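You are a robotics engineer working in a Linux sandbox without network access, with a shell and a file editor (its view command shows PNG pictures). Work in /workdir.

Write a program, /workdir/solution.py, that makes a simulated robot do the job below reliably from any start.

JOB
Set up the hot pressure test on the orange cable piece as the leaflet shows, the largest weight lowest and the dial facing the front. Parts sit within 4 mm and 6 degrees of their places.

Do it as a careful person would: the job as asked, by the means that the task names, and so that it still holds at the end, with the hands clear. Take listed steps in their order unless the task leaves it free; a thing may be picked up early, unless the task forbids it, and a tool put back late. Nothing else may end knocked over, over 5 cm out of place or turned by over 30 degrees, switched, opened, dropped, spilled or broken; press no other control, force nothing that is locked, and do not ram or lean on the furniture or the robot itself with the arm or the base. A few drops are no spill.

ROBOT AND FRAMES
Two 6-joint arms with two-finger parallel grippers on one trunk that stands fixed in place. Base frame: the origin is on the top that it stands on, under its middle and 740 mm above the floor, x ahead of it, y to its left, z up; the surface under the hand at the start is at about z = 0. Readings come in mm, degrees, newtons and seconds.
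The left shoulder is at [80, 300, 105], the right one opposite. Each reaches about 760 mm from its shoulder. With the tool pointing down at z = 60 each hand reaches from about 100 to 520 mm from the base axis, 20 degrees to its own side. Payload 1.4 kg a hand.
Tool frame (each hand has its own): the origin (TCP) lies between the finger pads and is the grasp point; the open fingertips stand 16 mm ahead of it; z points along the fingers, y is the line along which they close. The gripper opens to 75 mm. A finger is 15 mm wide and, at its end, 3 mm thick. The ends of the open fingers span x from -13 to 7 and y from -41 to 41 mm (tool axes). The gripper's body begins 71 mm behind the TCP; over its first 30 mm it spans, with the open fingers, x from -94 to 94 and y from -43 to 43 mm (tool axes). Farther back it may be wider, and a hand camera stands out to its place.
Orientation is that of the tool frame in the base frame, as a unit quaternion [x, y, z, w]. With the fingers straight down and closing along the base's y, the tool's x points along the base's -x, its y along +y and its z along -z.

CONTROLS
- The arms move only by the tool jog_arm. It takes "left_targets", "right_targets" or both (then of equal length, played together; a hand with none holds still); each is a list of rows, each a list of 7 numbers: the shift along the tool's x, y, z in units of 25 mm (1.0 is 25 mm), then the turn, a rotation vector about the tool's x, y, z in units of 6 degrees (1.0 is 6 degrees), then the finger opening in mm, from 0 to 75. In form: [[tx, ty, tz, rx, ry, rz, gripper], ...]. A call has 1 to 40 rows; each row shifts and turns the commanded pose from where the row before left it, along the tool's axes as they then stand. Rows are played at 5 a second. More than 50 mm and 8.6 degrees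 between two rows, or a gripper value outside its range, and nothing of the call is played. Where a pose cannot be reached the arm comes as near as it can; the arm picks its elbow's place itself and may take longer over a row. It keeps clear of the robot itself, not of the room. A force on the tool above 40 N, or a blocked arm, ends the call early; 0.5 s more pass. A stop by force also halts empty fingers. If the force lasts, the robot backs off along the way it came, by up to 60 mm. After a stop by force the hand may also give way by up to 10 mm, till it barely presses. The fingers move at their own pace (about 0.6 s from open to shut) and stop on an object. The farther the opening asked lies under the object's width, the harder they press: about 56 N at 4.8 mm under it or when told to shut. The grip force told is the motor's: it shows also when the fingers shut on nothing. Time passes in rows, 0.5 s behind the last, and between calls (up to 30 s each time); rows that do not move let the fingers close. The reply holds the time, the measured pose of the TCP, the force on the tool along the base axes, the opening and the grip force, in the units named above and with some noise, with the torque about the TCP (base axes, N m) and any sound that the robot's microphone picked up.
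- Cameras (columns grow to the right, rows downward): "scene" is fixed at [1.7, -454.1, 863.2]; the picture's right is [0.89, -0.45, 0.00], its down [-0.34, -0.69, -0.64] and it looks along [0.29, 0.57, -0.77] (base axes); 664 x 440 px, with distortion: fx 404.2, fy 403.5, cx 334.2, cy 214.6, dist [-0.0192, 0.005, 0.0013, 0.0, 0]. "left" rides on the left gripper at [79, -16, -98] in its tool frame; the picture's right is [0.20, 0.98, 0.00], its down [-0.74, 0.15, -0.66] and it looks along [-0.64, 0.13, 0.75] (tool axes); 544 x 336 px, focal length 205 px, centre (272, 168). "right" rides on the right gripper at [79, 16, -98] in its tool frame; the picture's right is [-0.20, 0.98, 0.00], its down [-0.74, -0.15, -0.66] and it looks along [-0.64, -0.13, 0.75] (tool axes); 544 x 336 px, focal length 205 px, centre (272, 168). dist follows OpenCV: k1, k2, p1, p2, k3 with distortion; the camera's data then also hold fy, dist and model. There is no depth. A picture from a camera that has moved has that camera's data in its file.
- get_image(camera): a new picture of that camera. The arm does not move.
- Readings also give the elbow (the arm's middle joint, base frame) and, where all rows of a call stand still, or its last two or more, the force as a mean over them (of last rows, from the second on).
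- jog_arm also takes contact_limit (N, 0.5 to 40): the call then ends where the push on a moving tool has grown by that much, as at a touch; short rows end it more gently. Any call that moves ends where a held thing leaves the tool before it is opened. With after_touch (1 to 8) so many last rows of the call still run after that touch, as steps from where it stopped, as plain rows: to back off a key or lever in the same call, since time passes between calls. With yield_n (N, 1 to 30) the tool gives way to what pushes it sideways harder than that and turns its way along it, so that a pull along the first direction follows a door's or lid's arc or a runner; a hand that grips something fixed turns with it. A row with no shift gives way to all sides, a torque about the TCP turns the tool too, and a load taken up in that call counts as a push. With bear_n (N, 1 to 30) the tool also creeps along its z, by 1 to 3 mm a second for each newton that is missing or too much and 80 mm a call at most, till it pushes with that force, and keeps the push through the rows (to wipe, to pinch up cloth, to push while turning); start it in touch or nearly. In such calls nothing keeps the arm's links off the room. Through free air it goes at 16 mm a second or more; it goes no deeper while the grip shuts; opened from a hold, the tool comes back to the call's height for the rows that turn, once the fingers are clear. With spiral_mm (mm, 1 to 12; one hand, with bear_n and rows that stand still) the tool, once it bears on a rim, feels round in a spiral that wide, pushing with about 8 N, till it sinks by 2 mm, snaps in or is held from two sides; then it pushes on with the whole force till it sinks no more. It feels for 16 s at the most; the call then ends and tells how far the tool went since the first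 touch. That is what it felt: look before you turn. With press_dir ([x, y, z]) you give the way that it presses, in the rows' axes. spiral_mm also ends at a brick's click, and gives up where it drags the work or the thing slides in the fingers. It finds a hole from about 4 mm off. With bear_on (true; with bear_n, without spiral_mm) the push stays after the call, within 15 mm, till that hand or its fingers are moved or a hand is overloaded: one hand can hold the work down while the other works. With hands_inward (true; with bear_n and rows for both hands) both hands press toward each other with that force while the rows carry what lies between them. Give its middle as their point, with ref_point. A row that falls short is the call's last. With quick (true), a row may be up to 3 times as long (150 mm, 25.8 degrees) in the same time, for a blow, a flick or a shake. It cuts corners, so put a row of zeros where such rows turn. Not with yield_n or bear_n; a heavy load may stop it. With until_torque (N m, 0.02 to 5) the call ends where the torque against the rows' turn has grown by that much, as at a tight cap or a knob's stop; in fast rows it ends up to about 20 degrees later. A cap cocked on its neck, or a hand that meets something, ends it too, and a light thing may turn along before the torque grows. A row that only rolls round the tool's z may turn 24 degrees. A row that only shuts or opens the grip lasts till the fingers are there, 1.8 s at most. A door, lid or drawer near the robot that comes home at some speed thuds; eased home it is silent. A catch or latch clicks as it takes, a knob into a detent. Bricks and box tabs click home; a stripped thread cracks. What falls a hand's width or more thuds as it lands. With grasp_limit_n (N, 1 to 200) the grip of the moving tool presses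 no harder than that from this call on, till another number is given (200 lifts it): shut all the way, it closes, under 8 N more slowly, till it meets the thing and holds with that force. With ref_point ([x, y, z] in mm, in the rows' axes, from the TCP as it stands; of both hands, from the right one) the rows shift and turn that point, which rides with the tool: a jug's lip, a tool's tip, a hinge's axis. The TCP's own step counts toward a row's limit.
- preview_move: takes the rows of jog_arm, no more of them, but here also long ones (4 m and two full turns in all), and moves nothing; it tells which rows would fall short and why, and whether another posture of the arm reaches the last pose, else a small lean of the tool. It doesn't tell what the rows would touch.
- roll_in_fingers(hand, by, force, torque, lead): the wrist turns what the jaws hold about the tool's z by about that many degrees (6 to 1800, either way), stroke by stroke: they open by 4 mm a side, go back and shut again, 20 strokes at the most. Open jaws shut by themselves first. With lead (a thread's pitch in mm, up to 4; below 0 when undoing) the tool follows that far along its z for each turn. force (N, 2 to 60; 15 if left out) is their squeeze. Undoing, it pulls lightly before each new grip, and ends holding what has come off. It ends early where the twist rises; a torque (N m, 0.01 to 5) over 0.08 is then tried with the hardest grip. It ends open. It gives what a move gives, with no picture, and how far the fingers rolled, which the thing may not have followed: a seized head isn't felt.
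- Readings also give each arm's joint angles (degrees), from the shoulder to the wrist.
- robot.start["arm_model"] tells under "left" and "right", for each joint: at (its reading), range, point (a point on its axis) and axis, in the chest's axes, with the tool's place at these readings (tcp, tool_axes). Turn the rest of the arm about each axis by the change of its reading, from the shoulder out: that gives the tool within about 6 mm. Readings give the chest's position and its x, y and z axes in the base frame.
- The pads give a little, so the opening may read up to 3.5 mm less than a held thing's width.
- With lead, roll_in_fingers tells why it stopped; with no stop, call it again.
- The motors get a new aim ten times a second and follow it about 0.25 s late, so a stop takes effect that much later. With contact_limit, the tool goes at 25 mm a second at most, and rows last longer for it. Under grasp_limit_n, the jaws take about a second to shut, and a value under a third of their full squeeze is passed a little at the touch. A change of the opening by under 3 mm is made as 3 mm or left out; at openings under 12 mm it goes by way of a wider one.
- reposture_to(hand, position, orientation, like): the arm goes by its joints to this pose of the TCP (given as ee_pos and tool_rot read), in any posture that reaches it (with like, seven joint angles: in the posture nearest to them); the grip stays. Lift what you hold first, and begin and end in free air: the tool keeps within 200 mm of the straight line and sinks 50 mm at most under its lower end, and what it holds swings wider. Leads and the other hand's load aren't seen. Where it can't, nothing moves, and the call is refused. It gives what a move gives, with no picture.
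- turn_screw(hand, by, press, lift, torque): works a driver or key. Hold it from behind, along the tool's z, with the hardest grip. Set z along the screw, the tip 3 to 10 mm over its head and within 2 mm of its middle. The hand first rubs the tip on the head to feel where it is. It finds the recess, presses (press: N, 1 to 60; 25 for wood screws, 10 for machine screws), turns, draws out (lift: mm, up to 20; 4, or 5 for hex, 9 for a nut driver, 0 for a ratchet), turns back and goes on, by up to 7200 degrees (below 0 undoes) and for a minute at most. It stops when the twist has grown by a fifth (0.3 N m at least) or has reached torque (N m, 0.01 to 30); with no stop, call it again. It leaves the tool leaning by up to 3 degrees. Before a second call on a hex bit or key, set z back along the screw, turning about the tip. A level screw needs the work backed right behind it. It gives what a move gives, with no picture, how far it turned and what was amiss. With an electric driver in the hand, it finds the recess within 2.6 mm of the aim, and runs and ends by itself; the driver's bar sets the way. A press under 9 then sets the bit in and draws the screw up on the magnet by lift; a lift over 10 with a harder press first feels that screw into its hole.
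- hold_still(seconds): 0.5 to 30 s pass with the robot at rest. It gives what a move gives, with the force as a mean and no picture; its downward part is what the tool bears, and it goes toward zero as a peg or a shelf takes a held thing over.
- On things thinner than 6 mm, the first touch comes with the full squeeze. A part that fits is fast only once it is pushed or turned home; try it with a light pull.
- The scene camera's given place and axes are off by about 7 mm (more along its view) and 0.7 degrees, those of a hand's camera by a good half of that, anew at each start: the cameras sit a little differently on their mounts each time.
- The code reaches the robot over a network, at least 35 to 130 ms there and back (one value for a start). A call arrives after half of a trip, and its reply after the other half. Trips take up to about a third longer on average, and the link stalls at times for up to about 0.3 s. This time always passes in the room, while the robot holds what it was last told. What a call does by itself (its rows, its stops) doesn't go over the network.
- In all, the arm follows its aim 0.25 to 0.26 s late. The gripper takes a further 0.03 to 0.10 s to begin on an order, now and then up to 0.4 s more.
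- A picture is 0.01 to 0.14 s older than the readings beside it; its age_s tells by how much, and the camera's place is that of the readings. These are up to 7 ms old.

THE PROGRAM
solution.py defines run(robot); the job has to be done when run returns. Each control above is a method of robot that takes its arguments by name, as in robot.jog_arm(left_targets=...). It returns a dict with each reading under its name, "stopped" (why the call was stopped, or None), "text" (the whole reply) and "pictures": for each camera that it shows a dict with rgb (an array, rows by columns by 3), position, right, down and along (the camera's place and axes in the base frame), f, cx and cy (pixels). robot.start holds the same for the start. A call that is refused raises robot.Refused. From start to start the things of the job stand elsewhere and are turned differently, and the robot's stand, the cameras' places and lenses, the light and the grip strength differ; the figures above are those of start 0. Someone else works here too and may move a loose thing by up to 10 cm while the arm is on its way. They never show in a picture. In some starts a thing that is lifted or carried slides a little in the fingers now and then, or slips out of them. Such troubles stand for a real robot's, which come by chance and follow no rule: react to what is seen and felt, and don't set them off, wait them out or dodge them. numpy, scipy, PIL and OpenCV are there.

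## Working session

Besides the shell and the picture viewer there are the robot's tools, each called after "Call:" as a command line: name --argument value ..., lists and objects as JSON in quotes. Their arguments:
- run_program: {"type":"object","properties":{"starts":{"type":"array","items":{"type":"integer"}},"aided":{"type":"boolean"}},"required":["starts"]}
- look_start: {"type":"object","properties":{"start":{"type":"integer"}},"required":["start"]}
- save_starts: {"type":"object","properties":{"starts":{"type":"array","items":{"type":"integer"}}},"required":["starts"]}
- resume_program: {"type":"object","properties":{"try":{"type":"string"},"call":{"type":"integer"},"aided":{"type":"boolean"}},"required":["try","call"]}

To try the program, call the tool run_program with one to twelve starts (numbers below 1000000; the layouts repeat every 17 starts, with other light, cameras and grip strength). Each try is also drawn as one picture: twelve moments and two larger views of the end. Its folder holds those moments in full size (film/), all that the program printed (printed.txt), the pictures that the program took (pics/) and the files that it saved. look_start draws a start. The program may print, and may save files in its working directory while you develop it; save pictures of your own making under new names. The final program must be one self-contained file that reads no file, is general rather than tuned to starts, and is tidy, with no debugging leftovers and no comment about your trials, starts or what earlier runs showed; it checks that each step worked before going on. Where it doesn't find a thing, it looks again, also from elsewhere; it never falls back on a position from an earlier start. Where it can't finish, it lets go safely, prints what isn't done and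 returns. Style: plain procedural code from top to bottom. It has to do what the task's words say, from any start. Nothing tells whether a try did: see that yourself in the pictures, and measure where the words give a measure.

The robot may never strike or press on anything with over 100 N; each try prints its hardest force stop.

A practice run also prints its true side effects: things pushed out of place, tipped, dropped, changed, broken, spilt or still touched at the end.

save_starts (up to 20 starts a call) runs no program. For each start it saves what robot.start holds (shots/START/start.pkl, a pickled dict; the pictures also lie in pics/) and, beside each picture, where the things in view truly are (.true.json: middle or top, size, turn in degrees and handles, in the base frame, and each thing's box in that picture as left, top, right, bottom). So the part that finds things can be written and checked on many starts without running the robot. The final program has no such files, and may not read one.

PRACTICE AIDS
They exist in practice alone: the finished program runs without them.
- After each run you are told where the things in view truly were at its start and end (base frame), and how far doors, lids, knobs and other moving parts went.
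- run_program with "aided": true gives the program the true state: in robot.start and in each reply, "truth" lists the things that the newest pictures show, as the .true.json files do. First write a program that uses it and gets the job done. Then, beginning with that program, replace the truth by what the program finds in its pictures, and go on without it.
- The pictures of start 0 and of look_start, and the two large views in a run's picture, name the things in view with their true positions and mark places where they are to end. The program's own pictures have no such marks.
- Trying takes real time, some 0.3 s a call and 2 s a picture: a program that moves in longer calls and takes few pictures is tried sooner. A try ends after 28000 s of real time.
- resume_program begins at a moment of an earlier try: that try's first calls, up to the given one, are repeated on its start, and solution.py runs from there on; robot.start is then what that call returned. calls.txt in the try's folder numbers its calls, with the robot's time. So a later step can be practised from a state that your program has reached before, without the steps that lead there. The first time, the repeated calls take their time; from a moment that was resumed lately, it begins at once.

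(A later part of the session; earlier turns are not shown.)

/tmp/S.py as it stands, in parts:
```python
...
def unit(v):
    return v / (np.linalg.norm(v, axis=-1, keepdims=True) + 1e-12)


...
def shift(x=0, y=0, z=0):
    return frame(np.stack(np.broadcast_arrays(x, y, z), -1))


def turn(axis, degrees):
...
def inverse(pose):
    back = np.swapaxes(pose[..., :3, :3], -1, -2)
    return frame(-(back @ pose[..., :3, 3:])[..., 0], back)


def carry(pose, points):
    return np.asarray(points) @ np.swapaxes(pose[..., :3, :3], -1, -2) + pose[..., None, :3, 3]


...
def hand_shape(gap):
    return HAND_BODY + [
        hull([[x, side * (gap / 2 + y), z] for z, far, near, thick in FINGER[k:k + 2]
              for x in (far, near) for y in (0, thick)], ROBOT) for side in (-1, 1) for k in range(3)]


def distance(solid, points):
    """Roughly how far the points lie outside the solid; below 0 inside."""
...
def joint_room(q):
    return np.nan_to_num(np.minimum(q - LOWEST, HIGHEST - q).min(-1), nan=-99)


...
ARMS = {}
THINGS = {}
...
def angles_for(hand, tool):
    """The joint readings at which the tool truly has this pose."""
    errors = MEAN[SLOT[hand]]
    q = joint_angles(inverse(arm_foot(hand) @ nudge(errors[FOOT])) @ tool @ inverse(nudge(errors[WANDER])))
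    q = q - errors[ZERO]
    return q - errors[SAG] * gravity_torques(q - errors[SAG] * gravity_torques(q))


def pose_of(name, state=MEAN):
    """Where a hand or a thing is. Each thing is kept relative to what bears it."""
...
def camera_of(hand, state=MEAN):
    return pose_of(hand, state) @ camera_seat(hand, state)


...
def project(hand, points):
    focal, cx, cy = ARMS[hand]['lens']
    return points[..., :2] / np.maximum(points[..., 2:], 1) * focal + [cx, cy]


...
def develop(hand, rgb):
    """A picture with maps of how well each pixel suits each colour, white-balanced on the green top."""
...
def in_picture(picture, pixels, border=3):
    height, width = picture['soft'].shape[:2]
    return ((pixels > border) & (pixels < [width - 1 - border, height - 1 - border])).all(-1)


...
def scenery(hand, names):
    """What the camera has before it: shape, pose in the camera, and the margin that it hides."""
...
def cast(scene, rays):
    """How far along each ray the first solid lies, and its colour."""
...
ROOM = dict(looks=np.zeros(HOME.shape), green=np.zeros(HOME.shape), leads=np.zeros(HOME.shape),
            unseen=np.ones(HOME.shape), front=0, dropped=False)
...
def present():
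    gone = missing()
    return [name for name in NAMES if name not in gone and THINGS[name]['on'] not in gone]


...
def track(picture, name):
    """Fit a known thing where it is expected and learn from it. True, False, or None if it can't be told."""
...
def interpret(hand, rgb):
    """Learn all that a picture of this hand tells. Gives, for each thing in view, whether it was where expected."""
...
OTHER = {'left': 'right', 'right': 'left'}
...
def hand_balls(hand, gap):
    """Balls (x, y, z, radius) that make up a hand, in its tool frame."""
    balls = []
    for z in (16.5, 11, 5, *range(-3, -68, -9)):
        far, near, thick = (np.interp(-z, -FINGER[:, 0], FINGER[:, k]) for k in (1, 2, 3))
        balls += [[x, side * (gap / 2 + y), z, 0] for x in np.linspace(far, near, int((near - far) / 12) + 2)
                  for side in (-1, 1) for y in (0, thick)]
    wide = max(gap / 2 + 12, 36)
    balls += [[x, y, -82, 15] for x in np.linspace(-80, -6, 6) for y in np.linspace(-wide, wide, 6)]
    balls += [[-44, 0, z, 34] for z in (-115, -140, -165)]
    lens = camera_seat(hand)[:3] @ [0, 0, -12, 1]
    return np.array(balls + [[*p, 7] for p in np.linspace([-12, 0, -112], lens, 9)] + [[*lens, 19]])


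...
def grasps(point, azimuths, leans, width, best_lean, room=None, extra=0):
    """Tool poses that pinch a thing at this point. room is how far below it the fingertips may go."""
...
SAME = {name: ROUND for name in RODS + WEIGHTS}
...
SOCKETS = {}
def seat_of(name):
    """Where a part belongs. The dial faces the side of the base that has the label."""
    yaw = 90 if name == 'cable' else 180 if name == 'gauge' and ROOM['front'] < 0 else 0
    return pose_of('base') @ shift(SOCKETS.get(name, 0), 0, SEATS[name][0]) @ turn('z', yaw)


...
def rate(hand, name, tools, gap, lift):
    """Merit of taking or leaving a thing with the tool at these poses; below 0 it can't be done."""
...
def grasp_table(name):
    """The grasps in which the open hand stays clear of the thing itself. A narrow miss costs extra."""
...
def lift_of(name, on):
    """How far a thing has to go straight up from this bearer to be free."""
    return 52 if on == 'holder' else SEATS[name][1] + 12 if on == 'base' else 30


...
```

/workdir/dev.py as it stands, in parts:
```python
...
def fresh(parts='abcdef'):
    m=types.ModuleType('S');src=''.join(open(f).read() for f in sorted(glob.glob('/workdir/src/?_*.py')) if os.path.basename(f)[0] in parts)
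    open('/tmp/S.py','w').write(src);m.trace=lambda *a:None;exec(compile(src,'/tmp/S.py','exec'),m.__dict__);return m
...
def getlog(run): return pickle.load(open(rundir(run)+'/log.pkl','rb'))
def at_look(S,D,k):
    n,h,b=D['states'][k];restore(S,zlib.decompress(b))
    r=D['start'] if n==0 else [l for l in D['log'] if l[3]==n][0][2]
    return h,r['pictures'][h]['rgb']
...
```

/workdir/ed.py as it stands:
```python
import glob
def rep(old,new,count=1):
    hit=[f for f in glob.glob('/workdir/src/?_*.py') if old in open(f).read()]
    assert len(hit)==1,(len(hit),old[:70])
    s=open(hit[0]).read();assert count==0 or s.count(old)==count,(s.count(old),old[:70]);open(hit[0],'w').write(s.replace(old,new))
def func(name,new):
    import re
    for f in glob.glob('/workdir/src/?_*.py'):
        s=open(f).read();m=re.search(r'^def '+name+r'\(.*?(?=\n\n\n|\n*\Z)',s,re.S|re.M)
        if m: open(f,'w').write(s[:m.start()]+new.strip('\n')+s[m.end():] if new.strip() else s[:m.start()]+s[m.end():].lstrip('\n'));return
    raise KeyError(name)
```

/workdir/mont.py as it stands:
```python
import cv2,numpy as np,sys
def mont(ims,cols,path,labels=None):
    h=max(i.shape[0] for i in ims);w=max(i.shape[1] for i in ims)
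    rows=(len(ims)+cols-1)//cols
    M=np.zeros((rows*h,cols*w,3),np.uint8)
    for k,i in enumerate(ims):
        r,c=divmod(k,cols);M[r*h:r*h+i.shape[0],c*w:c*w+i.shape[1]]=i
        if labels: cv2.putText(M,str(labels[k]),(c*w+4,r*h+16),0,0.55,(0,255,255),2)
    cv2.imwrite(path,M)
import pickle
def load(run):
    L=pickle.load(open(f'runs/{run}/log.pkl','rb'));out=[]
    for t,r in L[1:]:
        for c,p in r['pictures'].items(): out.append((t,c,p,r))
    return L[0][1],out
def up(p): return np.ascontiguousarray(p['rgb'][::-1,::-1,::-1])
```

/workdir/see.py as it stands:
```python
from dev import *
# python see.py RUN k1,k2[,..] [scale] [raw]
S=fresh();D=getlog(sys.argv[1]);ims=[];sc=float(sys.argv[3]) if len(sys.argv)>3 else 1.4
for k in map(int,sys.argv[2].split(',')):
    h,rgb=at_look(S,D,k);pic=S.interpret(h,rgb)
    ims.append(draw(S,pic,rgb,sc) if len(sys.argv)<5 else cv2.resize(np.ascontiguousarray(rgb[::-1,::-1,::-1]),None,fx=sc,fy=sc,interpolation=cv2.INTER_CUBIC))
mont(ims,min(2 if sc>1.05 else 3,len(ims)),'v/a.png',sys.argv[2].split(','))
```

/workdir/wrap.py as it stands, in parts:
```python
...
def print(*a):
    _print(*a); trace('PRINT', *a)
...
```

View /workdir/v/a.png

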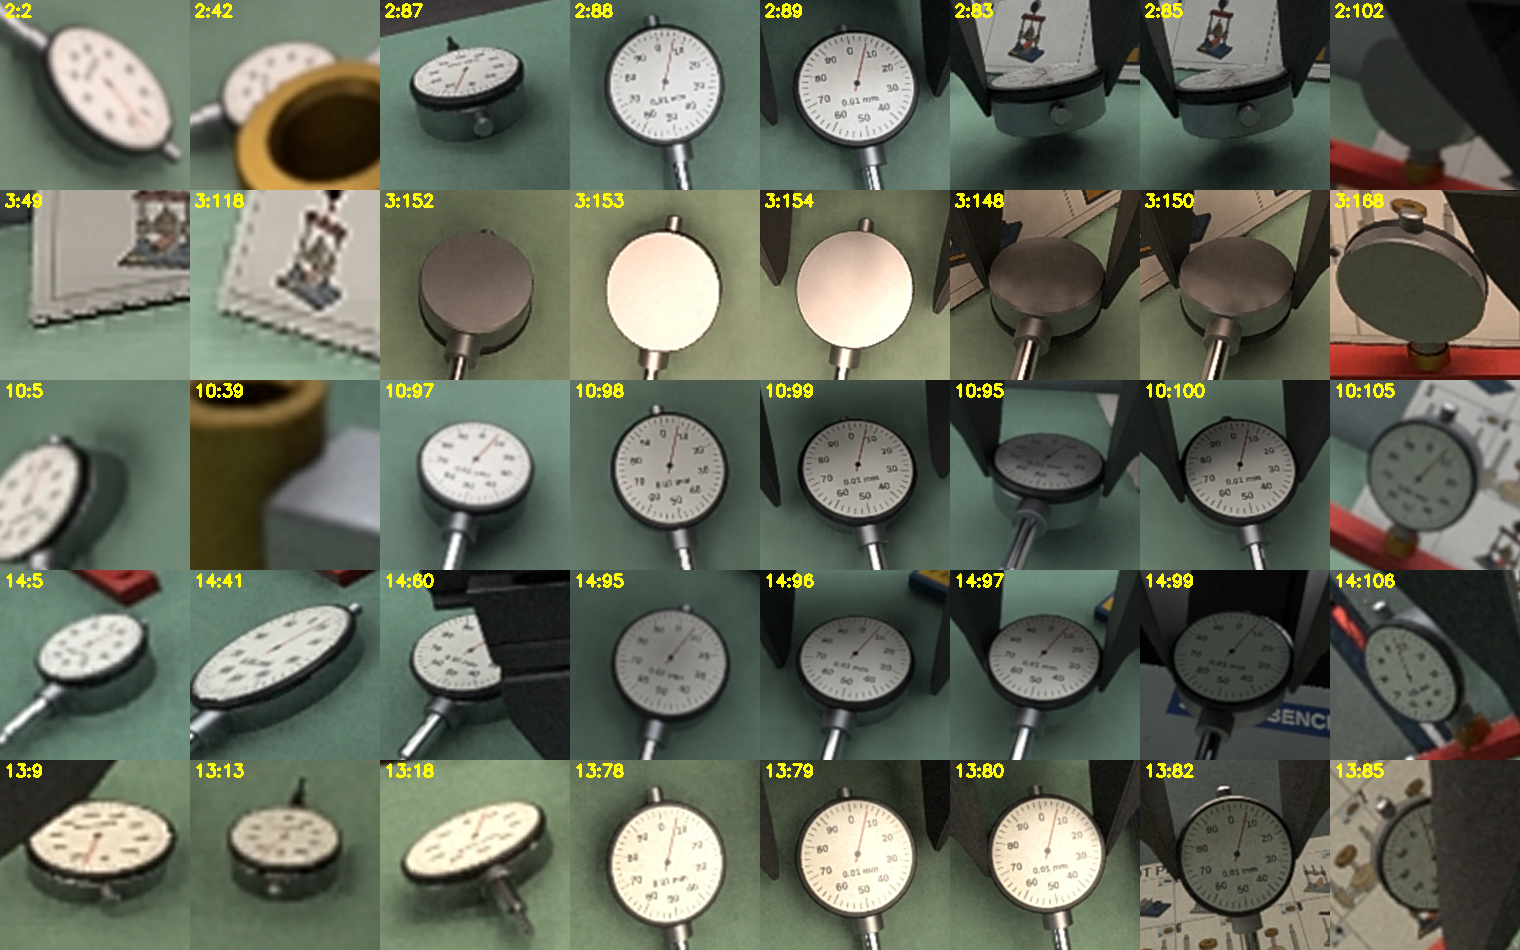

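```bash
cd /workdir && export OMP_NUM_THREADS=1 && cat > t15.py <<'E'
from dev import *
S=fresh()
for run in sys.argv[1].split(','):
    D=getlog(run);last=None
    for k in range(len(D['states'])):
        h,rgb=at_look(S,D,k)
        if 'gauge' not in S.THINGS: continue
        T=S.pose_of('gauge');now=(S.THINGS['gauge']['on'],S.THINGS['gauge']['lost'],tuple((T[:3,3]/15).round()),round(-T[2,1]))
        if last is None or now[:2]!=last[:2] or now[3]!=last[3]: print(run,k,now[:2],T[:3,3].round(),'dial dir',-T[:3,1].round(1),'front',round(S.ROOM['front']),S.pose_of('base')[:3,1].round(1) if 'base' in S.THINGS else '')
        last=now
E
python t15.py 015_start2,015_start3; grep -v look runs/015_start3/trace.txt | cut -c1-130 | grep -B3 -A200 "seated? bridge" | head -60
```

```text
015_start2 1 (None, False) [477.  22.  10.] dial dir [ 0.  0. -1.] front 0 
015_start2 83 ('right', False) [464.  24.  28.] dial dir [-0.1 -0.  -1. ] front 621 [1. 0. 0.]
015_start2 87 (None, False) [ 300. -480.   10.] dial dir [ 0.  0. -1.] front 644 [1. 0. 0.]
015_start2 90 ('right', False) [ 297. -480.   39.] dial dir [-0.  0. -1.] front 644 [1. 0. 0.]
015_start2 91 ('right', False) [291.  83. 239.] dial dir [-0.  1. -0.] front 644 [1. 0. 0.]
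015_start2 97 ('base', False) [295.  86. 186.] dial dir [-0.  1.  0.] front 644 [1. 0. 0.]
015_start2 100 ('left', False) [291.  85. 186.] dial dir [-1.  0.  0.] front 644 [1. 0. 0.]
015_start2 101 ('base', False) [289.  84. 185.] dial dir [-1.  0.  0.] front 644 [1. 0. 0.]
015_start3 49 (None, False) [503. 202.  10.] dial dir [-0.  0. -1.] front -432 [-1. -0. -0.]
015_start3 57 (None, True) [505. 203.  10.] dial dir [-0.  0. -1.] front -450 [-1. -0. -0.]
015_start3 81 (None, False) [505. 201.  10.] dial dir [-0.  0. -1.] front -608 [-1. -0. -0.]
015_start3 85 (None, True) [506. 201.  10.] dial dir [-0.  0. -1.] front -654 [-1. -0. -0.]
015_start3 116 (None, False) [505. 202.  10.] dial dir [-0.  0. -1.] front -775 [-1. -0. -0.]
015_start3 122 (None, True) [505. 202.  10.] dial dir [-0.  0. -1.] front -845 [-1. -0. -0.]
015_start3 146 (None, False) [452.  61.  10.] dial dir [ 0. -0.  1.] front -952 [-1. -0. -0.]
015_start3 148 ('left', False) [451.  63.  33.] dial dir [ 0. -0.  1.] front -960 [-1. -0. -0.]
015_start3 152 (None, False) [250. 430.  10.] dial dir [ 0. -0.  1.] front -983 [-1. -0. -0.]
015_start3 155 ('left', False) [251. 431.  38.] dial dir [-0.  0.  1.] front -983 [-1. -0. -0.]
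015_start3 156 ('left', False) [285.  35. 244.] dial dir [-1.  0.  0.] front -983 [-1. -0. -0.]
015_start3 162 ('base', False) [290.  33. 185.] dial dir [-1. -0. -0.] front -1030 [-1. -0. -0.]
015_start3 165 ('left', False) [294.  33. 183.] dial dir [-1. -0. -0.] front -1030 [-1. -0. -0.]
015_start3 167 ('base', False) [292.  32. 185.] dial dir [-1. -0. -0.] front -1030 [-1. -0. -0.]
[307 81s] over [ 0.9 -0.1  8.9 -0.1  0.1  0.2]
[313 81s]    lag [ 0.7 -0.7 -0. ] [ 3.1 -2.3  0.3]
[315 82s] down [ 0.8 -0.1 -1.1 -0.3 -0.4  0.1] [ 2.3 -1.4  1.6]
[319 82s] seated? bridge [ 1.   0.2 -0.8 -0.3 -0.3  0. ]
[356 102s]       strayed base [0. 0. 0.] 15.12 9.71 0.77
[368 111s] direct gauge 1013 -943.5
[368 111s] via -999.0 84.38 [130. 580.  10.]
[370 113s] direct gauge 1013 -943.49
[370 114s] via -999.0 84.39 [130. 580.  10.]
[373 116s] direct gauge 1015 -943.49
[373 116s] via -999.0 85.89 [ 280. -380.   10.]
[375 119s] direct gauge 1077 -943.5
[375 119s] via -999.0 87.77 [ 400. -490.   10.]
[378 122s] direct gauge 1013 -943.5
[378 122s] via -999.0 85.11 [  70. -520.   10.]
[381 125s] direct gauge 1016 -943.48
[381 125s] via -999.0 86.12 [250. 430.  10.]
[433 155s] direct gauge 1072 69.38
[433 156s] via 97.45 85.34 [250. 430.  10.]
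[433 156s] plan gauge left 53 None lean 9.89
[436 157s] pick gauge off [-0.2  0.8  0.5  0.2 -0.3 -0. ] to go [  7.5 -12.7 -71.7   0.3  -0.4  -0.2]
[442 157s] pick gauge off [-0.1  0.7  0.5  0.2 -0.3 -0. ] to go [-0.9  0.8 -2.   0.3  0.2  0. ]
[446 157s] gap 52.4 53
[452 160s] lay gauge 23.24 [250. 430.  10.]
[464 163s] direct gauge 1073 102.86
[464 163s] plan gauge left 53 base lean 30.0
[467 164s] pick gauge off [-0.1  0.1  0.  -0.4 -0.2  0.3] to go [ 17.3 -31.6 -67.2  -1.    0.    0.1]
[470 164s]       strayed gauge [0. 0. 0.] 29.17 19.99 0.6
[470 164s] pick gauge off [ 0.7  0.   0.3 -0.6 -0.6  0.8] to go [-0.2  0.4  1.7 -0.2 -0.4  0.6]
[471 164s] gap 52.4 53
[473 164s]       strayed gauge [-9.1  0.  15.6] 36.73 24.69 0.62
[473 164s] insert gauge merit 25.78
[475 165s] watch [ 56.9 -90.4 200.8] [ 0.2  0.9 -0.4] [ 1.   0.1 -0. ]
[476 166s]       strayed gauge [0. 0. 0.] 24.35 -23.06 0.72
[477 167s] over [-2.4  1.8 18.1  1.5 12.9 -3.2]
[484 168s] over [ 0.6 -1.1  8.1 -0.   0.3 -0.1]
[488 168s]    lag [-0.2 -0.2 -0.1] [ 0.7 -2.2  1.3]
[489 169s]    entered [ 0.1  0.1 -0.4]
[490 169s]    lag [1.  0.1 1.2] [ 0.9 -2.4  0.6]
[492 170s] down [ 1.3  0.6  0.8 -0.3 -0.9  0.2] [ 1.5 -2.5  1.8]
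[496 170s] seated? gauge [ 5.7  0.8 -1.6 -0.4 -0.3 -0.1]
[496 172s] direct gauge 1027 111.24
[496 172s] plan gauge left 53 base lean 40.41
[500 173s] pick gauge off [-0.5  0.1 -0.1  0.2  0.  -0. ] to go [ 47.5   1.9 -61.1   1.    1.1   0. ]
[503 173s] pick gauge off [-0.6  0.1 -0.   0.2  0.  -0.1] to go [-0.9  1.3 -1.5 -0.   0.4 -0.1]
[505 173s] gap 52.4 53
[507 174s] turned [2.4 0.9 0.1 0.2 1.7 3.1]
[509 175s] turned [ 3.1  0.2  0.  -0.3 -0.1 -0. ]
[513 176s] seated? gauge [ 3.2  0.2  0.  -0.3 -0.1  0. ]
[517 177s] seated? outer rod [ 0.1 -0.3 -2.2 -0.1  0.1  0.1]
[517 177s] seated? inner rod [ 0.2  0.8 -1.8  0.1 -0.1 -0.2]
[517 177s] seated? cable [-0.7  0.2 -0.6  0.1 -0.2 -0.1]
[517 177s] seated? yoke [ 0.3  0.7 -0.6  0.3 -1.2 -0. ]
[517 177s] seated? large weight [-0.6  0.1 -0.  -0.5 -0.2 -0.1]
[517 177s] seated? medium weight [-0.9  0.7 -0.8 -0.8  0.1 -0.1]
[517 177s] seated? small weight [-0.4 -0.3 -0.4  0.5 -0.7  0.1]
[517 177s] seated? bridge [ 0.4  0.3  0.4 -0.2  1.6 -0.2]
[517 177s] seated? gauge [ 3.2  0.2  0.  -0.3 -0.1  0. ]
[517 177s] PRINT The test is set up.
[517 177s] end
```

```bash
cd /workdir && export OMP_NUM_THREADS=1 && cat sim.py; cat > t16.py <<'E'
from dev import *
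S=fresh();D=getlog('015_start4');at_look(S,D,len(D['states'])-1);S.SOCKETS.update(zip(S.RODS,(-55,55)))
n='large weight';tools,widths,costs=zip(*S.grasp_table(n));print(len(tools))
for h in S.SIDE:
    T=(S.seat_of(n)@S.SAME[n])[:,None]@np.array(tools)
    m=S.rate(h,n,T,72,S.lift_of(n,'base'));print(h);print(m.round()[m.max(1)>-99].astype(int))
print([round(np.degrees(np.arccos(-t[2,2]))) for t in tools])
E
python t16.py
```

```text
from dev import *
def world(s,seed=0):
    S=fresh();st=pickle.load(open(f'shots/{s}/start.pkl','rb'));S.set_up(st);T=truth_of(s);rnd=np.random.default_rng(seed)
    for n in S.NAMES:
        if n in S.RODS:
            continue
        ts=[t for t in T if t['name']==TN[n]]
        if not ts: print('no',n);continue
        t=ts[0];lie=np.eye(4)
        if n=='gauge': lie=S.turn('x',-90 if s!=3 else 90)
        if n=='yoke': lie=S.turn('x',t['tilt'])
        R=S.turn('z',t['yaw']+(180*rnd.integers(2) if n=='gauge' else 0))@lie;e=S.corners(S.SHAPES[n]);c=(e.min(0)+e.max(0))/2
        p=np.array(t['centre'],float)-R[:3,:3]@c
        if n in('rest','base'): p[2]=0
        S.put(n,None,S.frame(p)@R,np.zeros(6))
    for n,x in zip(S.RODS,(-60,-10)): S.put(n,'holder',S.shift(x,0,6),np.zeros(6))
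    G=S.GRID;blocked=np.zeros(G.shape[:2],bool)
    for t in T:
        if t['name']=='leaflet':
            L=S.carry(S.inverse(S.frame([*t['centre'][:2],0])@S.turn('z',t['yaw'])),G);blocked|=((abs(L[...,0])<220)&(L[...,1]>-96))|(L[...,1]>130)
    blocked|=(G[...,0]<-60)
    S.ROOM['space']=10*(S.distance_transform_edt(~blocked)-S.distance_transform_edt(blocked));S.ROOM['front']=1;S.ROOM['green']=1.*~blocked
    for h in S.SIDE: S.ARMS[h]['q']=S.TUCKED+0
    nearer = 55 if (S.inverse(S.pose_of('base')) @ S.pose_of(S.RODS[0]))[0, 3] > 0 else -55
    S.SOCKETS.update(zip(S.RODS, (-nearer, nearer)))
    return S
def tilt(T): return np.degrees(np.arccos(-T[2,2]))
if __name__=='__main__':
  for s in map(int,sys.argv[1].split(',')):
    S=world(s,int(sys.argv[2]) if len(sys.argv)>2 else 0);out=[];t0=time.time();tr=[];S.trace=lambda *a:tr.append(a)
    for n in S.SEATS:
        if n not in S.THINGS: continue
        o=n[:3]+':'
        for it in range(4):
            tr.clear();p=S.plan(n)
            if p is None: o+='-----(%d)'%tr[0][2];break
            h,g,w,goal,on=p;final=on=='base' and np.allclose(goal,S.seat_of(n))
            o+='%s%s%.0f/%.0f%s'%(h[0],'' if final else '>seat' if on else '>top',tr[0][3] if tr[0][3]>0 else 0,tilt(goal@g),'B' if w==17 else '')
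            if final: break
            o+=',';S.put(n,on,S.inverse(S.pose_of(on))@goal,np.zeros(6))
        out.append(o)
        S.put(n,'base',S.inverse(S.pose_of('base'))@S.seat_of(n),np.zeros(6))
    print(s,' '.join(out),'%.0fs'%(time.time()-t0),flush=True)
14
left
[[-99 -99 -99 -99 -99 -99 -99 -99 -99 -99 -99 -99 -12 -19]
 [-99 -99 -99 -99 -99 -99 -99 -99 -99 -99 -99 -99 -99 -22]
 [-99 -99 -99 -99 -99 -99 -99 -99 -99 -99 -99 -99 -14 -13]
 [-99 -99 -99 -99 -99 -99 -99 -99 -99 -99 -99 -99 -14 -16]
 [-99 -99 -99 -99 -99 -99 -99 -99 -99 -99 -99 -15 -18 -17]
 [-99 -99 -99 -99 -99 -99 -99 -99 -99 -99 -99 -15 -18 -22]
 [-99 -99 -99 -99 -99 -99 -99 -99 -99 -99 -99 -99 -14 -20]]
right
[[-99 -99 -99 -99 -99 -99 -99 -99 -99 -99 -99 -99 -99 -19]
 [-99 -99 -99 -99 -99 -99 -99 -99 -99 -99 -99 -99 -15 -22]
 [-99 -99 -99 -99 -99 -99 -99 -99 -99 -99 -99 -99 -18 -22]
 [-99 -99 -99 -99 -99 -99 -99 -99 -99 -99 -99 -99 -18 -19]
 [-99 -99 -99 -99 -99 -99 -99 -99 -99 -99 -99 -99 -18 -14]
 [-99 -99 -99 -99 -99 -99 -99 -99 -99 -99 -99 -99 -99 -14]
 [ -8 -99 -99 -99 -99 -99 -99 -99 -99 -99 -99 -99 -99 -99]]
[30, 25, 20, 15, 10, 5, 0, 5, 10, 15, 20, 25, 30, 35]
```

```bash
cd /workdir && export OMP_NUM_THREADS=1 && python sim.py 4; cat > t17.py <<'E'
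from dev import *
# find pictures in which the other hand is seen close
S=fresh();c=[]
for run in ['015_start2','015_start3','015_start4','015_start10','015_start14']:
    D=getlog(run)
    for k in range(len(D['states'])):
        h,rgb=at_look(S,D,k);o=S.OTHER[h]
        T=S.inverse(S.camera_of(h))@S.pose_of(o);p=S.carry(T,[[-30,0,-40]]);u=S.project(h,p)[0]
        if p[0,2]>40 and 70<u[0]<474 and 60<u[1]<150: c.append((p[0,2],run,k,u,S.unit(S.inverse(T)[:3,3]-[-30,0,-40])))
c.sort(key=lambda x:x[0]);ims=[];labs=[];got=[]
for z,run,k,u,d in c:
    if any(d@g>0.97 for g in got): continue
    got.append(d);h,rgb=at_look(S,getlog(run),k);o=S.OTHER[h]
    r=85*205/z;s=250/r;M=np.float32([[-s,0,250+u[0]*s],[0,-s,250+u[1]*s]])
    im=cv2.warpAffine(np.ascontiguousarray((255*(rgb[...,::-1]/255.)**.6).astype(np.uint8)),M,(500,500),flags=cv2.INTER_CUBIC)
    T=S.inverse(S.camera_of(h))@S.pose_of(o)
    for sol in S.hand_shape(S.ARMS[o]['gap'])[2:]:
        for p in S.project(h,S.carry(T,sol['corners'])): cv2.circle(im,tuple((M@[*p,1]).astype(int)),2,(255,0,255),-1)
    ims.append(im);labs.append('%s:%d %s'%(run[9:],k,d.round(1)))
    if len(ims)==6: break
mont(ims,3,'v/a.png',labs)
E
python t17.py
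```

```text
4 out:r92/60 inn:r111/50 cab:r98/15 yok:r89/45 lar:l83/30 med:l92/30 sma:r98/35 bri:l>top0/36B,r103/36B gau:r>top45/40,l103/80 7s
```

View /workdir/v/a.png

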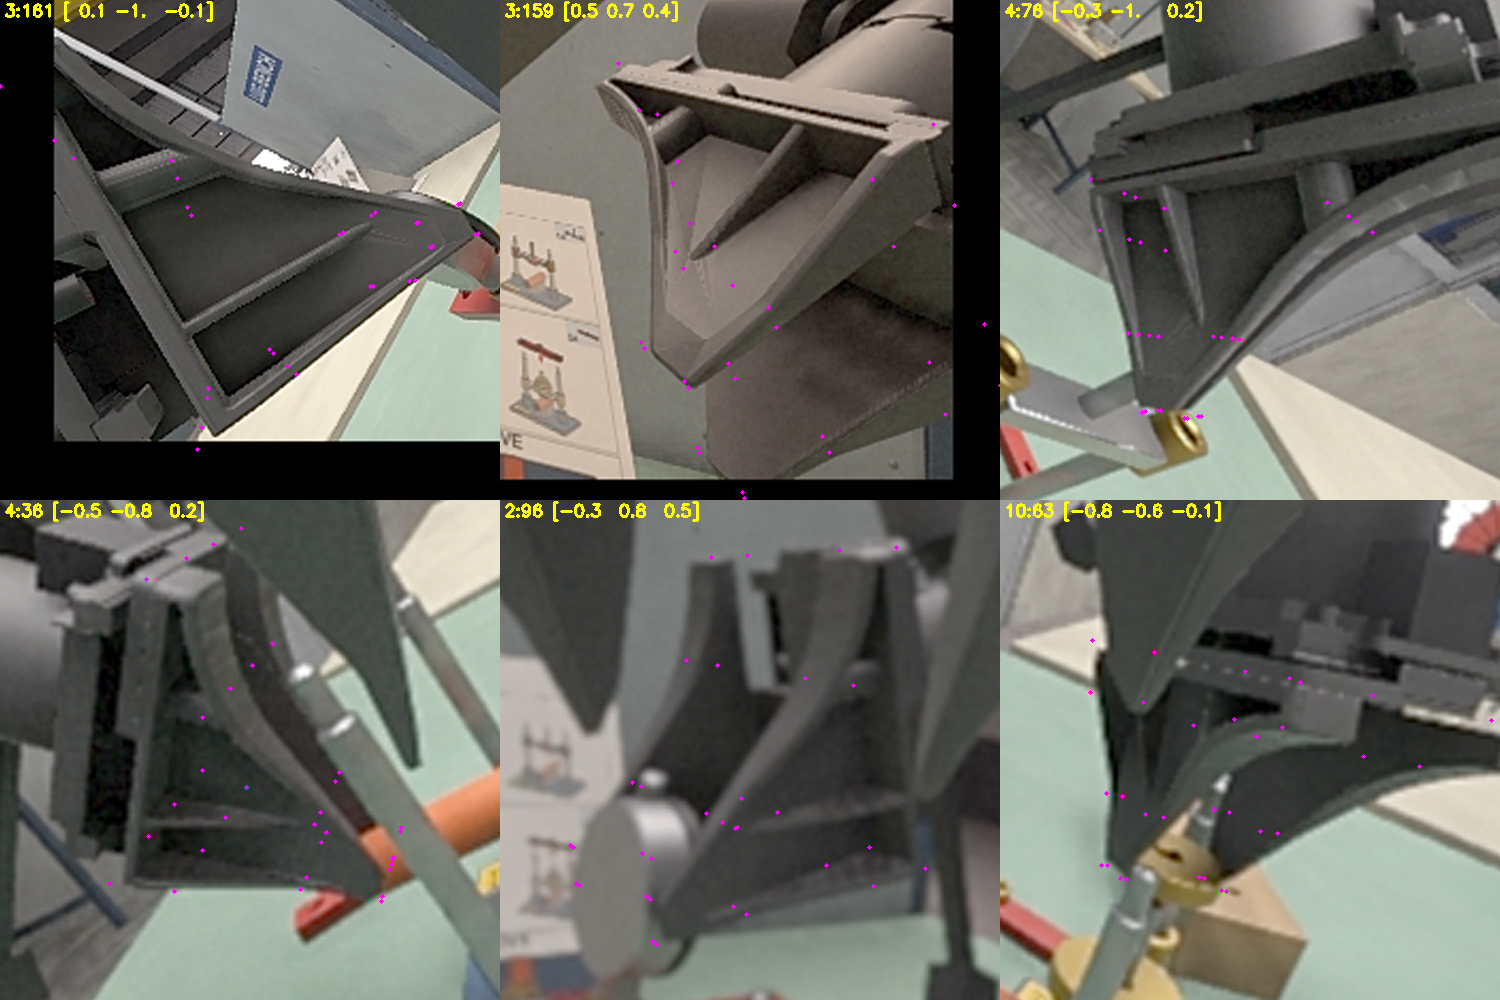

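```bash
cd /workdir && export OMP_NUM_THREADS=1 && cat > e.py <<'E'
from ed import *
rep("""        balls += [[x, side * (gap / 2 + y), z, 0] for x in np.linspace(far, near, int((near - far) / 12) + 2)
                  for side in (-1, 1) for y in (0, thick)]""",
"""        balls += [[x, side * (gap / 2 + y), z, 0] for x in np.linspace(far, near, int((near - far) / 12) + 2)
                  for side in (-1, 1) for y in (0, np.interp(x, [far, near], [min(thick, 14), thick]))]""")
E
python e.py; cat > t16.py <<'E'
from dev import *
S=fresh();D=getlog('015_start4');at_look(S,D,len(D['states'])-1);S.SOCKETS.update(zip(S.RODS,(-55,55)))
n='large weight';seat=S.seat_of(n)
for h in ['left']:
  for gap in (62,):
    B=S.hand_balls(h,gap)
    for lean in (20,25,30,35,40):
        G=S.grasps((0,0,6),[0],[lean],52,5,5)[0][0]
        out=[]
        for az in range(0,360,10):
            T=seat@S.turn('z',az)@G
            way=np.stack([T @ S.shift(z=-back) for back in (0, 20, 45)] + [S.shift(z=63 * k) @ T for k in (0.5, 1)])
            q=S.angles_for(h,way);jr=S.joint_room(q)
            if jr[0]<1: continue
            P=S.carry(way,B[:,:3]);d=np.min([S.distance(s,S.carry(S.inverse(S.pose_of(r)),P)) for r in S.RODS for s in S.ROD],0)-B[:,3]
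            i,j=np.unravel_index(d.argmin(),d.shape)
            out.append('%d:%.0f w%d(%.0f,%.0f,%.0f)j%.0f'%(round(np.degrees(np.arctan2(-T[1,0],-T[0,0]))),d.min(),i,*B[j,:3],jr.min()))
        print(lean,' | '.join(out))
E
python t16.py
```

```text
20 0:12 w0(-6,-9,-82)j-99 | 10:11 w0(-6,9,-82)j-99 | -80:-1 w0(-17,-52,-57)j-99 | -70:-4 w0(-4,-52,-48)j-99 | -60:-3 w1(6,-46,-30)j-99 | -50:-3 w0(-6,-43,-82)j-99 | -40:-3 w0(-6,-43,-82)j-99 | -30:3 w0(-6,-26,-82)j-99 | -20:7 w0(-6,-26,-82)j-99 | -10:10 w0(-6,-9,-82)j-99
25 0:5 w0(-6,-9,-82)j-99 | 10:4 w0(-6,9,-82)j-99 | 20:3 w0(-6,9,-82)j-99 | -90:1 w0(-29,-51,-57)j-99 | -80:-1 w0(-15,-51,-48)j-99 | -70:-3 w0(-4,-52,-48)j-99 | -60:-5 w0(-6,-43,-82)j-99 | -50:-5 w0(-6,-43,-82)j-99 | -40:-5 w0(-6,-43,-82)j8 | -30:-4 w0(-6,-26,-82)j8 | -20:0 w0(-6,-26,-82)j-99 | -10:3 w0(-6,-9,-82)j-99
30 0:-3 w0(-6,-9,-82)j13 | 10:-4 w0(-6,9,-82)j-99 | 20:-4 w0(-6,9,-82)j-99 | 30:-8 w0(-6,26,-82)j-99 | -100:1 w0(-29,51,-57)j-99 | -90:2 w0(-41,-49,-57)j-99 | -80:-0 w0(-29,-51,-57)j-99 | -70:-3 w0(-17,-52,-57)j14 | -60:-3 w0(6,-46,-30)j21 | -50:-8 w0(-6,-43,-82)j24 | -40:-8 w0(-6,-43,-82)j26 | -30:-8 w0(-6,-26,-82)j26 | -20:-7 w0(-6,-26,-82)j24 | -10:-5 w0(-6,-9,-82)j20
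35 0:-9 w0(-6,-9,-82)j25 | 10:-11 w0(-6,9,-82)j16 | 20:-10 w0(-6,9,-82)j-99 | 30:-12 w0(-6,26,-82)j-99 | -100:3 w0(-26,49,-48)j-99 | -90:3 w0(-37,-46,-39)j-99 | -80:2 w0(-26,-47,-39)j18 | -70:-2 w0(-15,-51,-48)j26 | -60:-4 w0(-4,-49,-39)j32 | -50:-5 w1(6,-43,-21)j36 | -40:-10 w0(-6,-43,-82)j37 | -30:-12 w0(-6,-26,-82)j37 | -20:-12 w0(-6,-26,-82)j35 | -10:-11 w0(-6,-9,-82)j31
40 0:-13 w0(-6,-9,-82)j35 | 10:-16 w0(-6,9,-82)j25 | 20:-11 w0(-6,9,-82)j12 | 30:-14 w0(-6,26,-82)j-99 | -100:3 w0(-26,47,-39)j-99 | -90:4 w0(-39,-45,-30)j15 | -80:2 w0(-26,-47,-39)j27 | -70:-1 w0(-15,-48,-39)j36 | -60:-4 w0(-15,-51,-48)j42 | -50:-7 w0(-21,-43,-82)j46 | -40:-7 w0(-21,-26,-82)j48 | -30:-10 w0(-6,-26,-82)j47 | -20:-13 w0(-6,-26,-82)j45 | -10:-15 w0(-6,-9,-82)j41
```

```bash
cd /workdir && for r in 015_start2 015_start3 015_start10 015_start14 014_start1 014_start13 014_start2; do echo $r; f=runs/$r/trace.txt; [ -f $f ] || f=runs/$r/printed.txt; grep -E "plan |gap|slipped|slid|did not" $f | sed -E 's/\[[0-9]+ [0-9]+s\] //; s/ weight//; s/np\.[a-z0-9]*//g; s/PRINT//; s/plan /\n/' | tr '\n' ' ' | sed -E 's/ +/ /g; s/ (outer|inner|cable|yoke|large|medium|small|bridge|gauge) (rod )?(left|right)/ | \1 \3/g'; echo; done
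```

```text
015_start2
 | outer left 12 base lean 30.21 gap 11.2 12 The outer rod did not go in. | inner left 12 base lean 20.11 gap 11.2 12 slid ((20), (0.90017897), (0.43880644)) The inner rod did not go in. | cable right 22 base lean 0.84 gap 21.2 22 | yoke left 10 base lean 28.78 gap 9.0 10 | large right 52 base lean 21.5 gap 50.0 52 | medium left 42 base lean 9.59 gap 40.3 42 The medium slipped out of the fingers. | medium left 42 base lean 10.05 gap 40.7 42 | small left 32 base lean 13.76 | small right 32 base lean 19.95 gap 30.6 32 | bridge right 17 base lean 26.92 gap 15.8 17 | gauge right 53 None lean 39.15 gap 52.6 53 | gauge right 53 base lean 20.06 gap 52.6 53 | gauge left 53 base lean 48.19 gap 52.6 53 
015_start3
 | outer left 12 base lean 10.04 gap 10.8 12 | inner left 12 base lean 20.33 gap 10.8 12 | cable right 22 base lean 45.34 gap 20.9 22 | yoke right 10 base lean 29.95 gap 9.4 10 The yoke slipped out of the fingers. | yoke right 10 base lean 28.28 gap 9.1 10 | large right 52 base lean 14.27 | large right 52 base lean 14.32 gap 50.5 52 The large slipped out of the fingers. | large right 52 base lean 15.02 gap 49.8 52 | medium right 42 base lean 13.99 gap 40.0 42 | small right 32 base lean 15.24 gap 30.2 32 | bridge left 17 base lean 17.56 gap 16.5 17 | gauge left 53 None lean 9.89 gap 52.4 53 | gauge left 53 base lean 30.0 gap 52.4 53 | gauge left 53 base lean 40.41 gap 52.4 53 
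015_start10
 | outer left 12 base lean 10.12 gap 10.8 12 The outer rod did not go in. | inner left 12 base lean 20.48 gap 11.0 12 | cable left 22 base lean 53.16 gap 21.1 22 | yoke left 10 base lean 31.99 gap 9.1 10 | large left 52 base lean 14.86 gap 50.4 52 | medium left 42 base lean 13.15 gap 40.8 42 The medium did not go in. The medium did not go in. The medium did not go in. | small left 32 base lean 33.33 gap 30.0 32 The small slipped out of the fingers. | small left 32 base lean 34.76 gap 30.5 32 | bridge left 17 base lean 24.9 gap 17.0 17 | gauge left 53 None lean 19.51 gap 52.3 53 | gauge right 53 base lean 10.21 gap 52.3 53 
015_start14
 | outer left 12 base lean 39.98 gap 10.9 12 | outer left 12 base lean 19.93 gap 10.8 12 The outer rod did not go in. | inner left 12 base lean 20.15 gap 10.8 12 The inner rod did not go in. | cable right 22 base lean 45.45 gap 20.8 22 | yoke right 10 None lean 20.51 gap 8.8 10 | yoke right 10 base lean 15.14 gap 9.3 10 | large left 52 base lean 18.83 gap 51.0 52 | medium left 42 base lean 13.87 gap 39.8 42 | small left 32 base lean 23.69 gap 30.8 32 | bridge right 17 base lean 35.9 gap 16.1 17 | gauge left 53 base lean 0.28 gap 52.5 53 
014_start1
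 | outer left 12 base lean 29.62 gap 10.9 12 | inner left 12 base lean 19.91 gap 10.9 12 | cable right 22 base lean 45.91 gap 21.0 22 | yoke right 10 base lean 36.69 gap 9.2 10 | large left 52 base lean 18.56 gap 50.4 52 | medium left 42 base lean 8.73 gap 40.5 42 | small right 32 base lean 18.66 gap 30.2 32 | bridge right 17 base lean 35.34 gap 16.0 17 | gauge left 53 base lean 9.74 gap 52.3 53 
014_start13
 | outer left 12 base lean 40.16 gap 11.0 12 | inner left 12 base lean 20.32 gap 11.0 12 The inner rod did not go down. Lifting it again. | cable right 22 base lean 45.31 gap 21.0 22 | yoke right 10 base lean 30.94 gap 9.0 10 | large right 52 base lean 19.51 gap 51.0 52 | medium right 42 base lean 9.52 gap 39.8 42 | small right 32 base lean 9.38 gap 30.0 32 | bridge right 17 base lean 26.84 gap 16.0 17 | gauge right 53 base lean 29.15 gap 52.2 53 
014_start2
 | outer left 12 base lean 30.13 gap 11.2 12 | outer right 12 base lean 19.8 gap 11.2 12 | inner left 12 base lean 20.0 gap 11.2 12 | cable right 22 base lean 0.85 gap 21.2 22 | yoke left 10 base lean 29.52 gap 9.0 10 The yoke slipped out of the fingers. | yoke left 10 base lean 28.43 gap 9.0 10 | large right 52 base lean 18.04 gap 51.1 52 | medium left 42 base lean 9.35 gap 40.0 42 | small left 32 base lean 13.7 gap 29.9 32 | bridge left 17 base lean 26.81 gap 15.8 17 | gauge right 53 None lean 39.62 | gauge right 53 None lean 39.58 gap 52.6 53 | gauge left 53 base lean 29.68 gap 52.2 53 The gauge did not go down. Lifting it again. 
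```

```bash
cd /workdir && export OMP_NUM_THREADS=1 && grep -E "^\[(2[0-2][0-9]) " runs/015_start5/trace.txt | grep look | cut -c1-140; python see.py 015_start5 52,53,54,56,65,68 1.0
```

```text
[200 56s]    look 66 l bas+81/119 hol+99/115 med+74/15 gau+95/38 out?44/92 inn+66/42
[203 58s]    look 67 l bas+82/132 hol+98/113 gau+82/39 out?45/99 inn+87/45
[211 59s]    look 68 l bas+77/94 hol+98/105 bri-0/64 gau+78/37 out+47/105 inn+90/15
[220 59s]    look 69 l bas+70/146 hol+99/134 bri-0/57 lar+85/16 out+51/44 inn+66/28
[222 60s]    look 70 l bas?54/134 hol+99/127 bri-0/56 lar+81/15 out+54/43 inn+59/31
[224 61s]    look 71 l bas+61/127 hol+99/119 bri-0/47 out+51/42 inn+55/30
[226 62s]    look 72 l bas+60/144 hol+99/137 bri-0/63 lar+91/15 gau+57/20 out+53/41 inn+59/34
```

View /workdir/v/a.png

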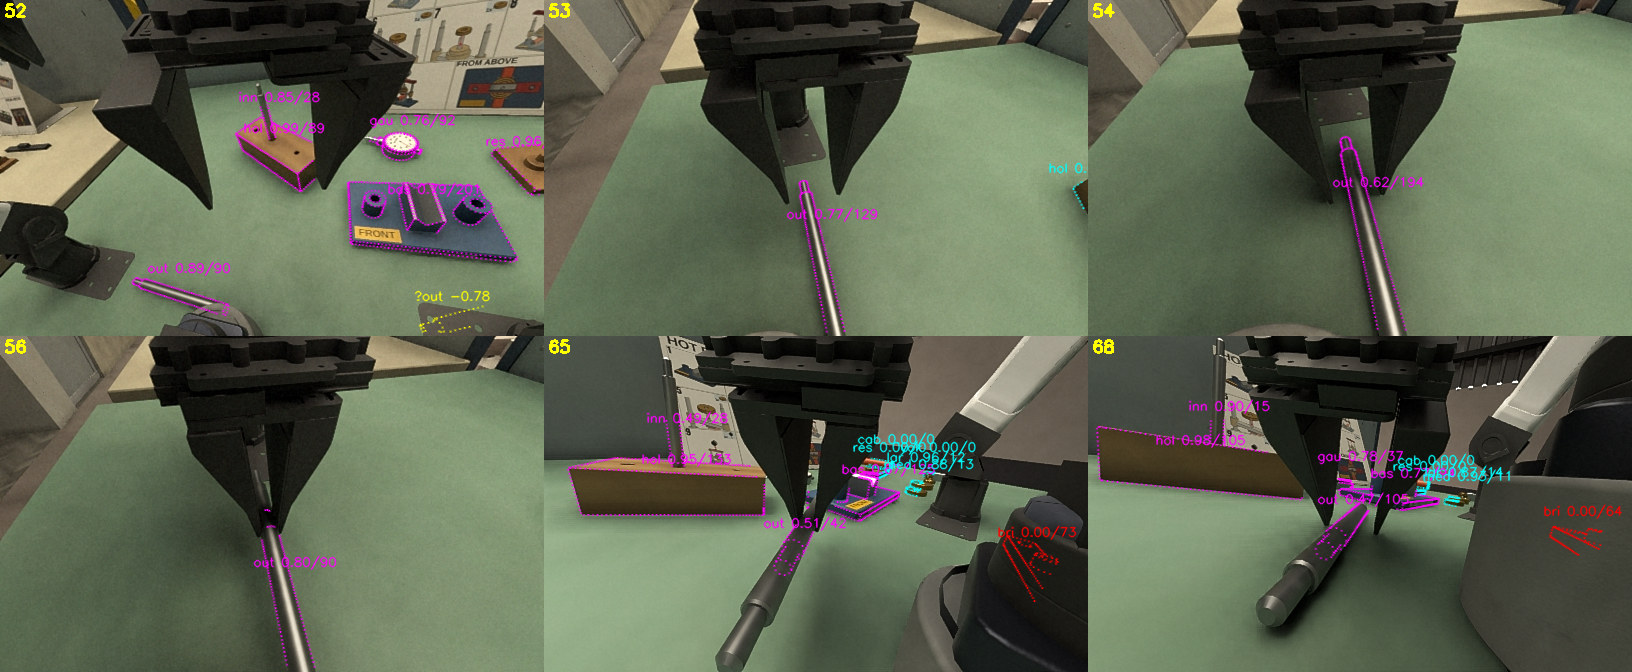

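```bash
cd /workdir && export OMP_NUM_THREADS=1 && cat > t18.py <<'E'
from dev import *
S=fresh();globals().update({k:v for k,v in S.__dict__.items() if not k.startswith('__')})
def dial(picture):
    hand = picture['hand']
    pose = inverse(camera_of(hand)) @ pose_of('gauge') @ shift(z=21)
    eye = inverse(pose)[:3, 3]
    angles = np.radians(np.arange(0, 360, 6))
    rings = np.arange(14, 19.)[:, None, None] * np.c_[np.cos(angles), 0 * angles, np.sin(angles)] + [0, 10 * np.sign(eye[1]), 0]
    seen = carry(pose, rings.reshape(-1, 3))
    pixels = project(hand, seen)
    clear = (in_picture(picture, pixels) & (cast(scenery(hand, set(present()) - {'gauge'}), seen)[0] > 1)).reshape(5, -1).all(0)
    shade = np.log(cv2.remap(picture['soft'][..., 1], *np.float32(pixels).T.reshape(2, 5, -1), cv2.INTER_LINEAR))
    ripple = np.clip(shade - (np.roll(shade, 3, 1) + np.roll(shade, -3, 1)) / 2, -0.2, 0.2)
    amp = np.abs((ripple * clear) @ np.exp(10j * angles)).max() / max(clear.sum(), 1)
    return amp, clear.mean(), abs(eye[1]) / (eye @ eye) * 205 * 34, eye
for run,wrong in [('015_start2',1),('015_start3',1),('015_start10',0),('015_start14',0),('014_start13',0),('015_start4',0),('015_start5',0)]:
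    D=getlog(run);A={0:[],1:[]}
    for k in range(len(D['states'])):
        h,rgb=at_look(S,D,k)
        if 'gauge' not in S.present() or (run=='015_start3' and k<146): continue
        T=inverse(camera_of(h))@pose_of('gauge');u=project(h,T[:3,3])
        if not (T[2,3]>30 and 0<u[0]<544 and -30<u[1]<360): continue
        p=S.develop(h,rgb);p.update(fits={})
        if not S.track(p,'gauge'): continue
        a,c,size,eye=dial(p)
        if c>.6 and size>8: A[int((eye[1]<0)!=wrong)].append((size,a))
    for f in (1,0): print(run,'dial' if f else 'back',' '.join('%.0f:%.0f'%(s,1000*a) for s,a in sorted(A[f])))
E
python t18.py
```

```text
015_start2 dial 9:46 10:98 10:89 10:88 10:17 10:89 10:86 10:100 11:40 11:40 11:41 11:34 11:32 12:46 12:45 12:52 12:53 12:21 12:48 13:53 13:79 13:56 13:104 13:57 13:111 13:57 14:114 14:116 14:117 14:95 15:103 15:113 15:115 15:110 18:nan 33:111 33:119 45:125 45:122 46:102
015_start2 back 
015_start3 dial 
015_start3 back 29:2 33:5 34:1 34:5 52:3 54:2 56:8 56:7
015_start10 dial 8:64 8:59 8:65 8:31 26:112 27:110 28:92 30:111 34:114 39:100 44:104 44:105 44:106 45:111
015_start10 back 
015_start14 dial 9:52 10:64 10:56 11:93 11:86 11:87 11:86 17:110 33:108 41:99 41:110 41:114
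015_start14 back 
014_start13 dial 8:33 9:49 9:55 9:82 10:67 35:115 35:102 51:71 52:108 52:113 52:95 53:104 56:nan
014_start13 back 
015_start4 dial 
015_start4 back 8:21 9:18 9:19 9:47 10:40 12:97 17:nan 17:nan 17:nan 17:110 17:115 17:113 17:104 18:nan 18:nan 20:96
015_start5 dial 8:46 9:64 10:51 10:83 10:81 10:96 11:97 11:65 15:88 15:98 18:111
015_start5 back /workdir/t18.py:12: RuntimeWarning: divide by zero encountered in log
  shade = np.log(cv2.remap(picture['soft'][..., 1], *np.float32(pixels).T.reshape(2, 5, -1), cv2.INTER_LINEAR))
/workdir/t18.py:13: RuntimeWarning: invalid value encountered in subtract
  ripple = np.clip(shade - (np.roll(shade, 3, 1) + np.roll(shade, -3, 1)) / 2, -0.2, 0.2)
```

```bash
cd /workdir && export OMP_NUM_THREADS=1 && cat > t19.py <<'E'
from dev import *
S=fresh();D=getlog('015_start3');ims=[];labs=[]
for k in list(range(0,49))+list(range(123,147)):
    h,rgb=at_look(S,D,k)
    p=S.carry(S.inverse(S.camera_of(h)),[[455,60,15]]);u=S.project(h,p)[0];z=p[0,2]
    if not(z>40 and 20<u[0]<524 and 15<u[1]<320 and np.linalg.norm(p)<520): continue
    if S.cast(S.scenery(h,[]),p)[0][0]<1: continue
    pic=S.interpret(h,rgb);t=[r for r in pic['tried'] if r['name']=='gauge' and np.linalg.norm(r['pose'][:3,3]-p[0])<80]
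    r=80*205/z;M=np.float32([[-95/r,0,95+u[0]*95/r],[0,-95/r,95+u[1]*95/r]])
    ims.append(cv2.warpAffine(np.ascontiguousarray(rgb[...,::-1]),M,(190,190),flags=cv2.INTER_CUBIC));labs.append('%d %s'%(k,' '.join('%.2f/%.2f'%(x['score'],x['merit']) for x in t)))
mont(ims[:32],8,'v/a.png',labs[:32])
E
python t19.py
```

```text
(no output)
```

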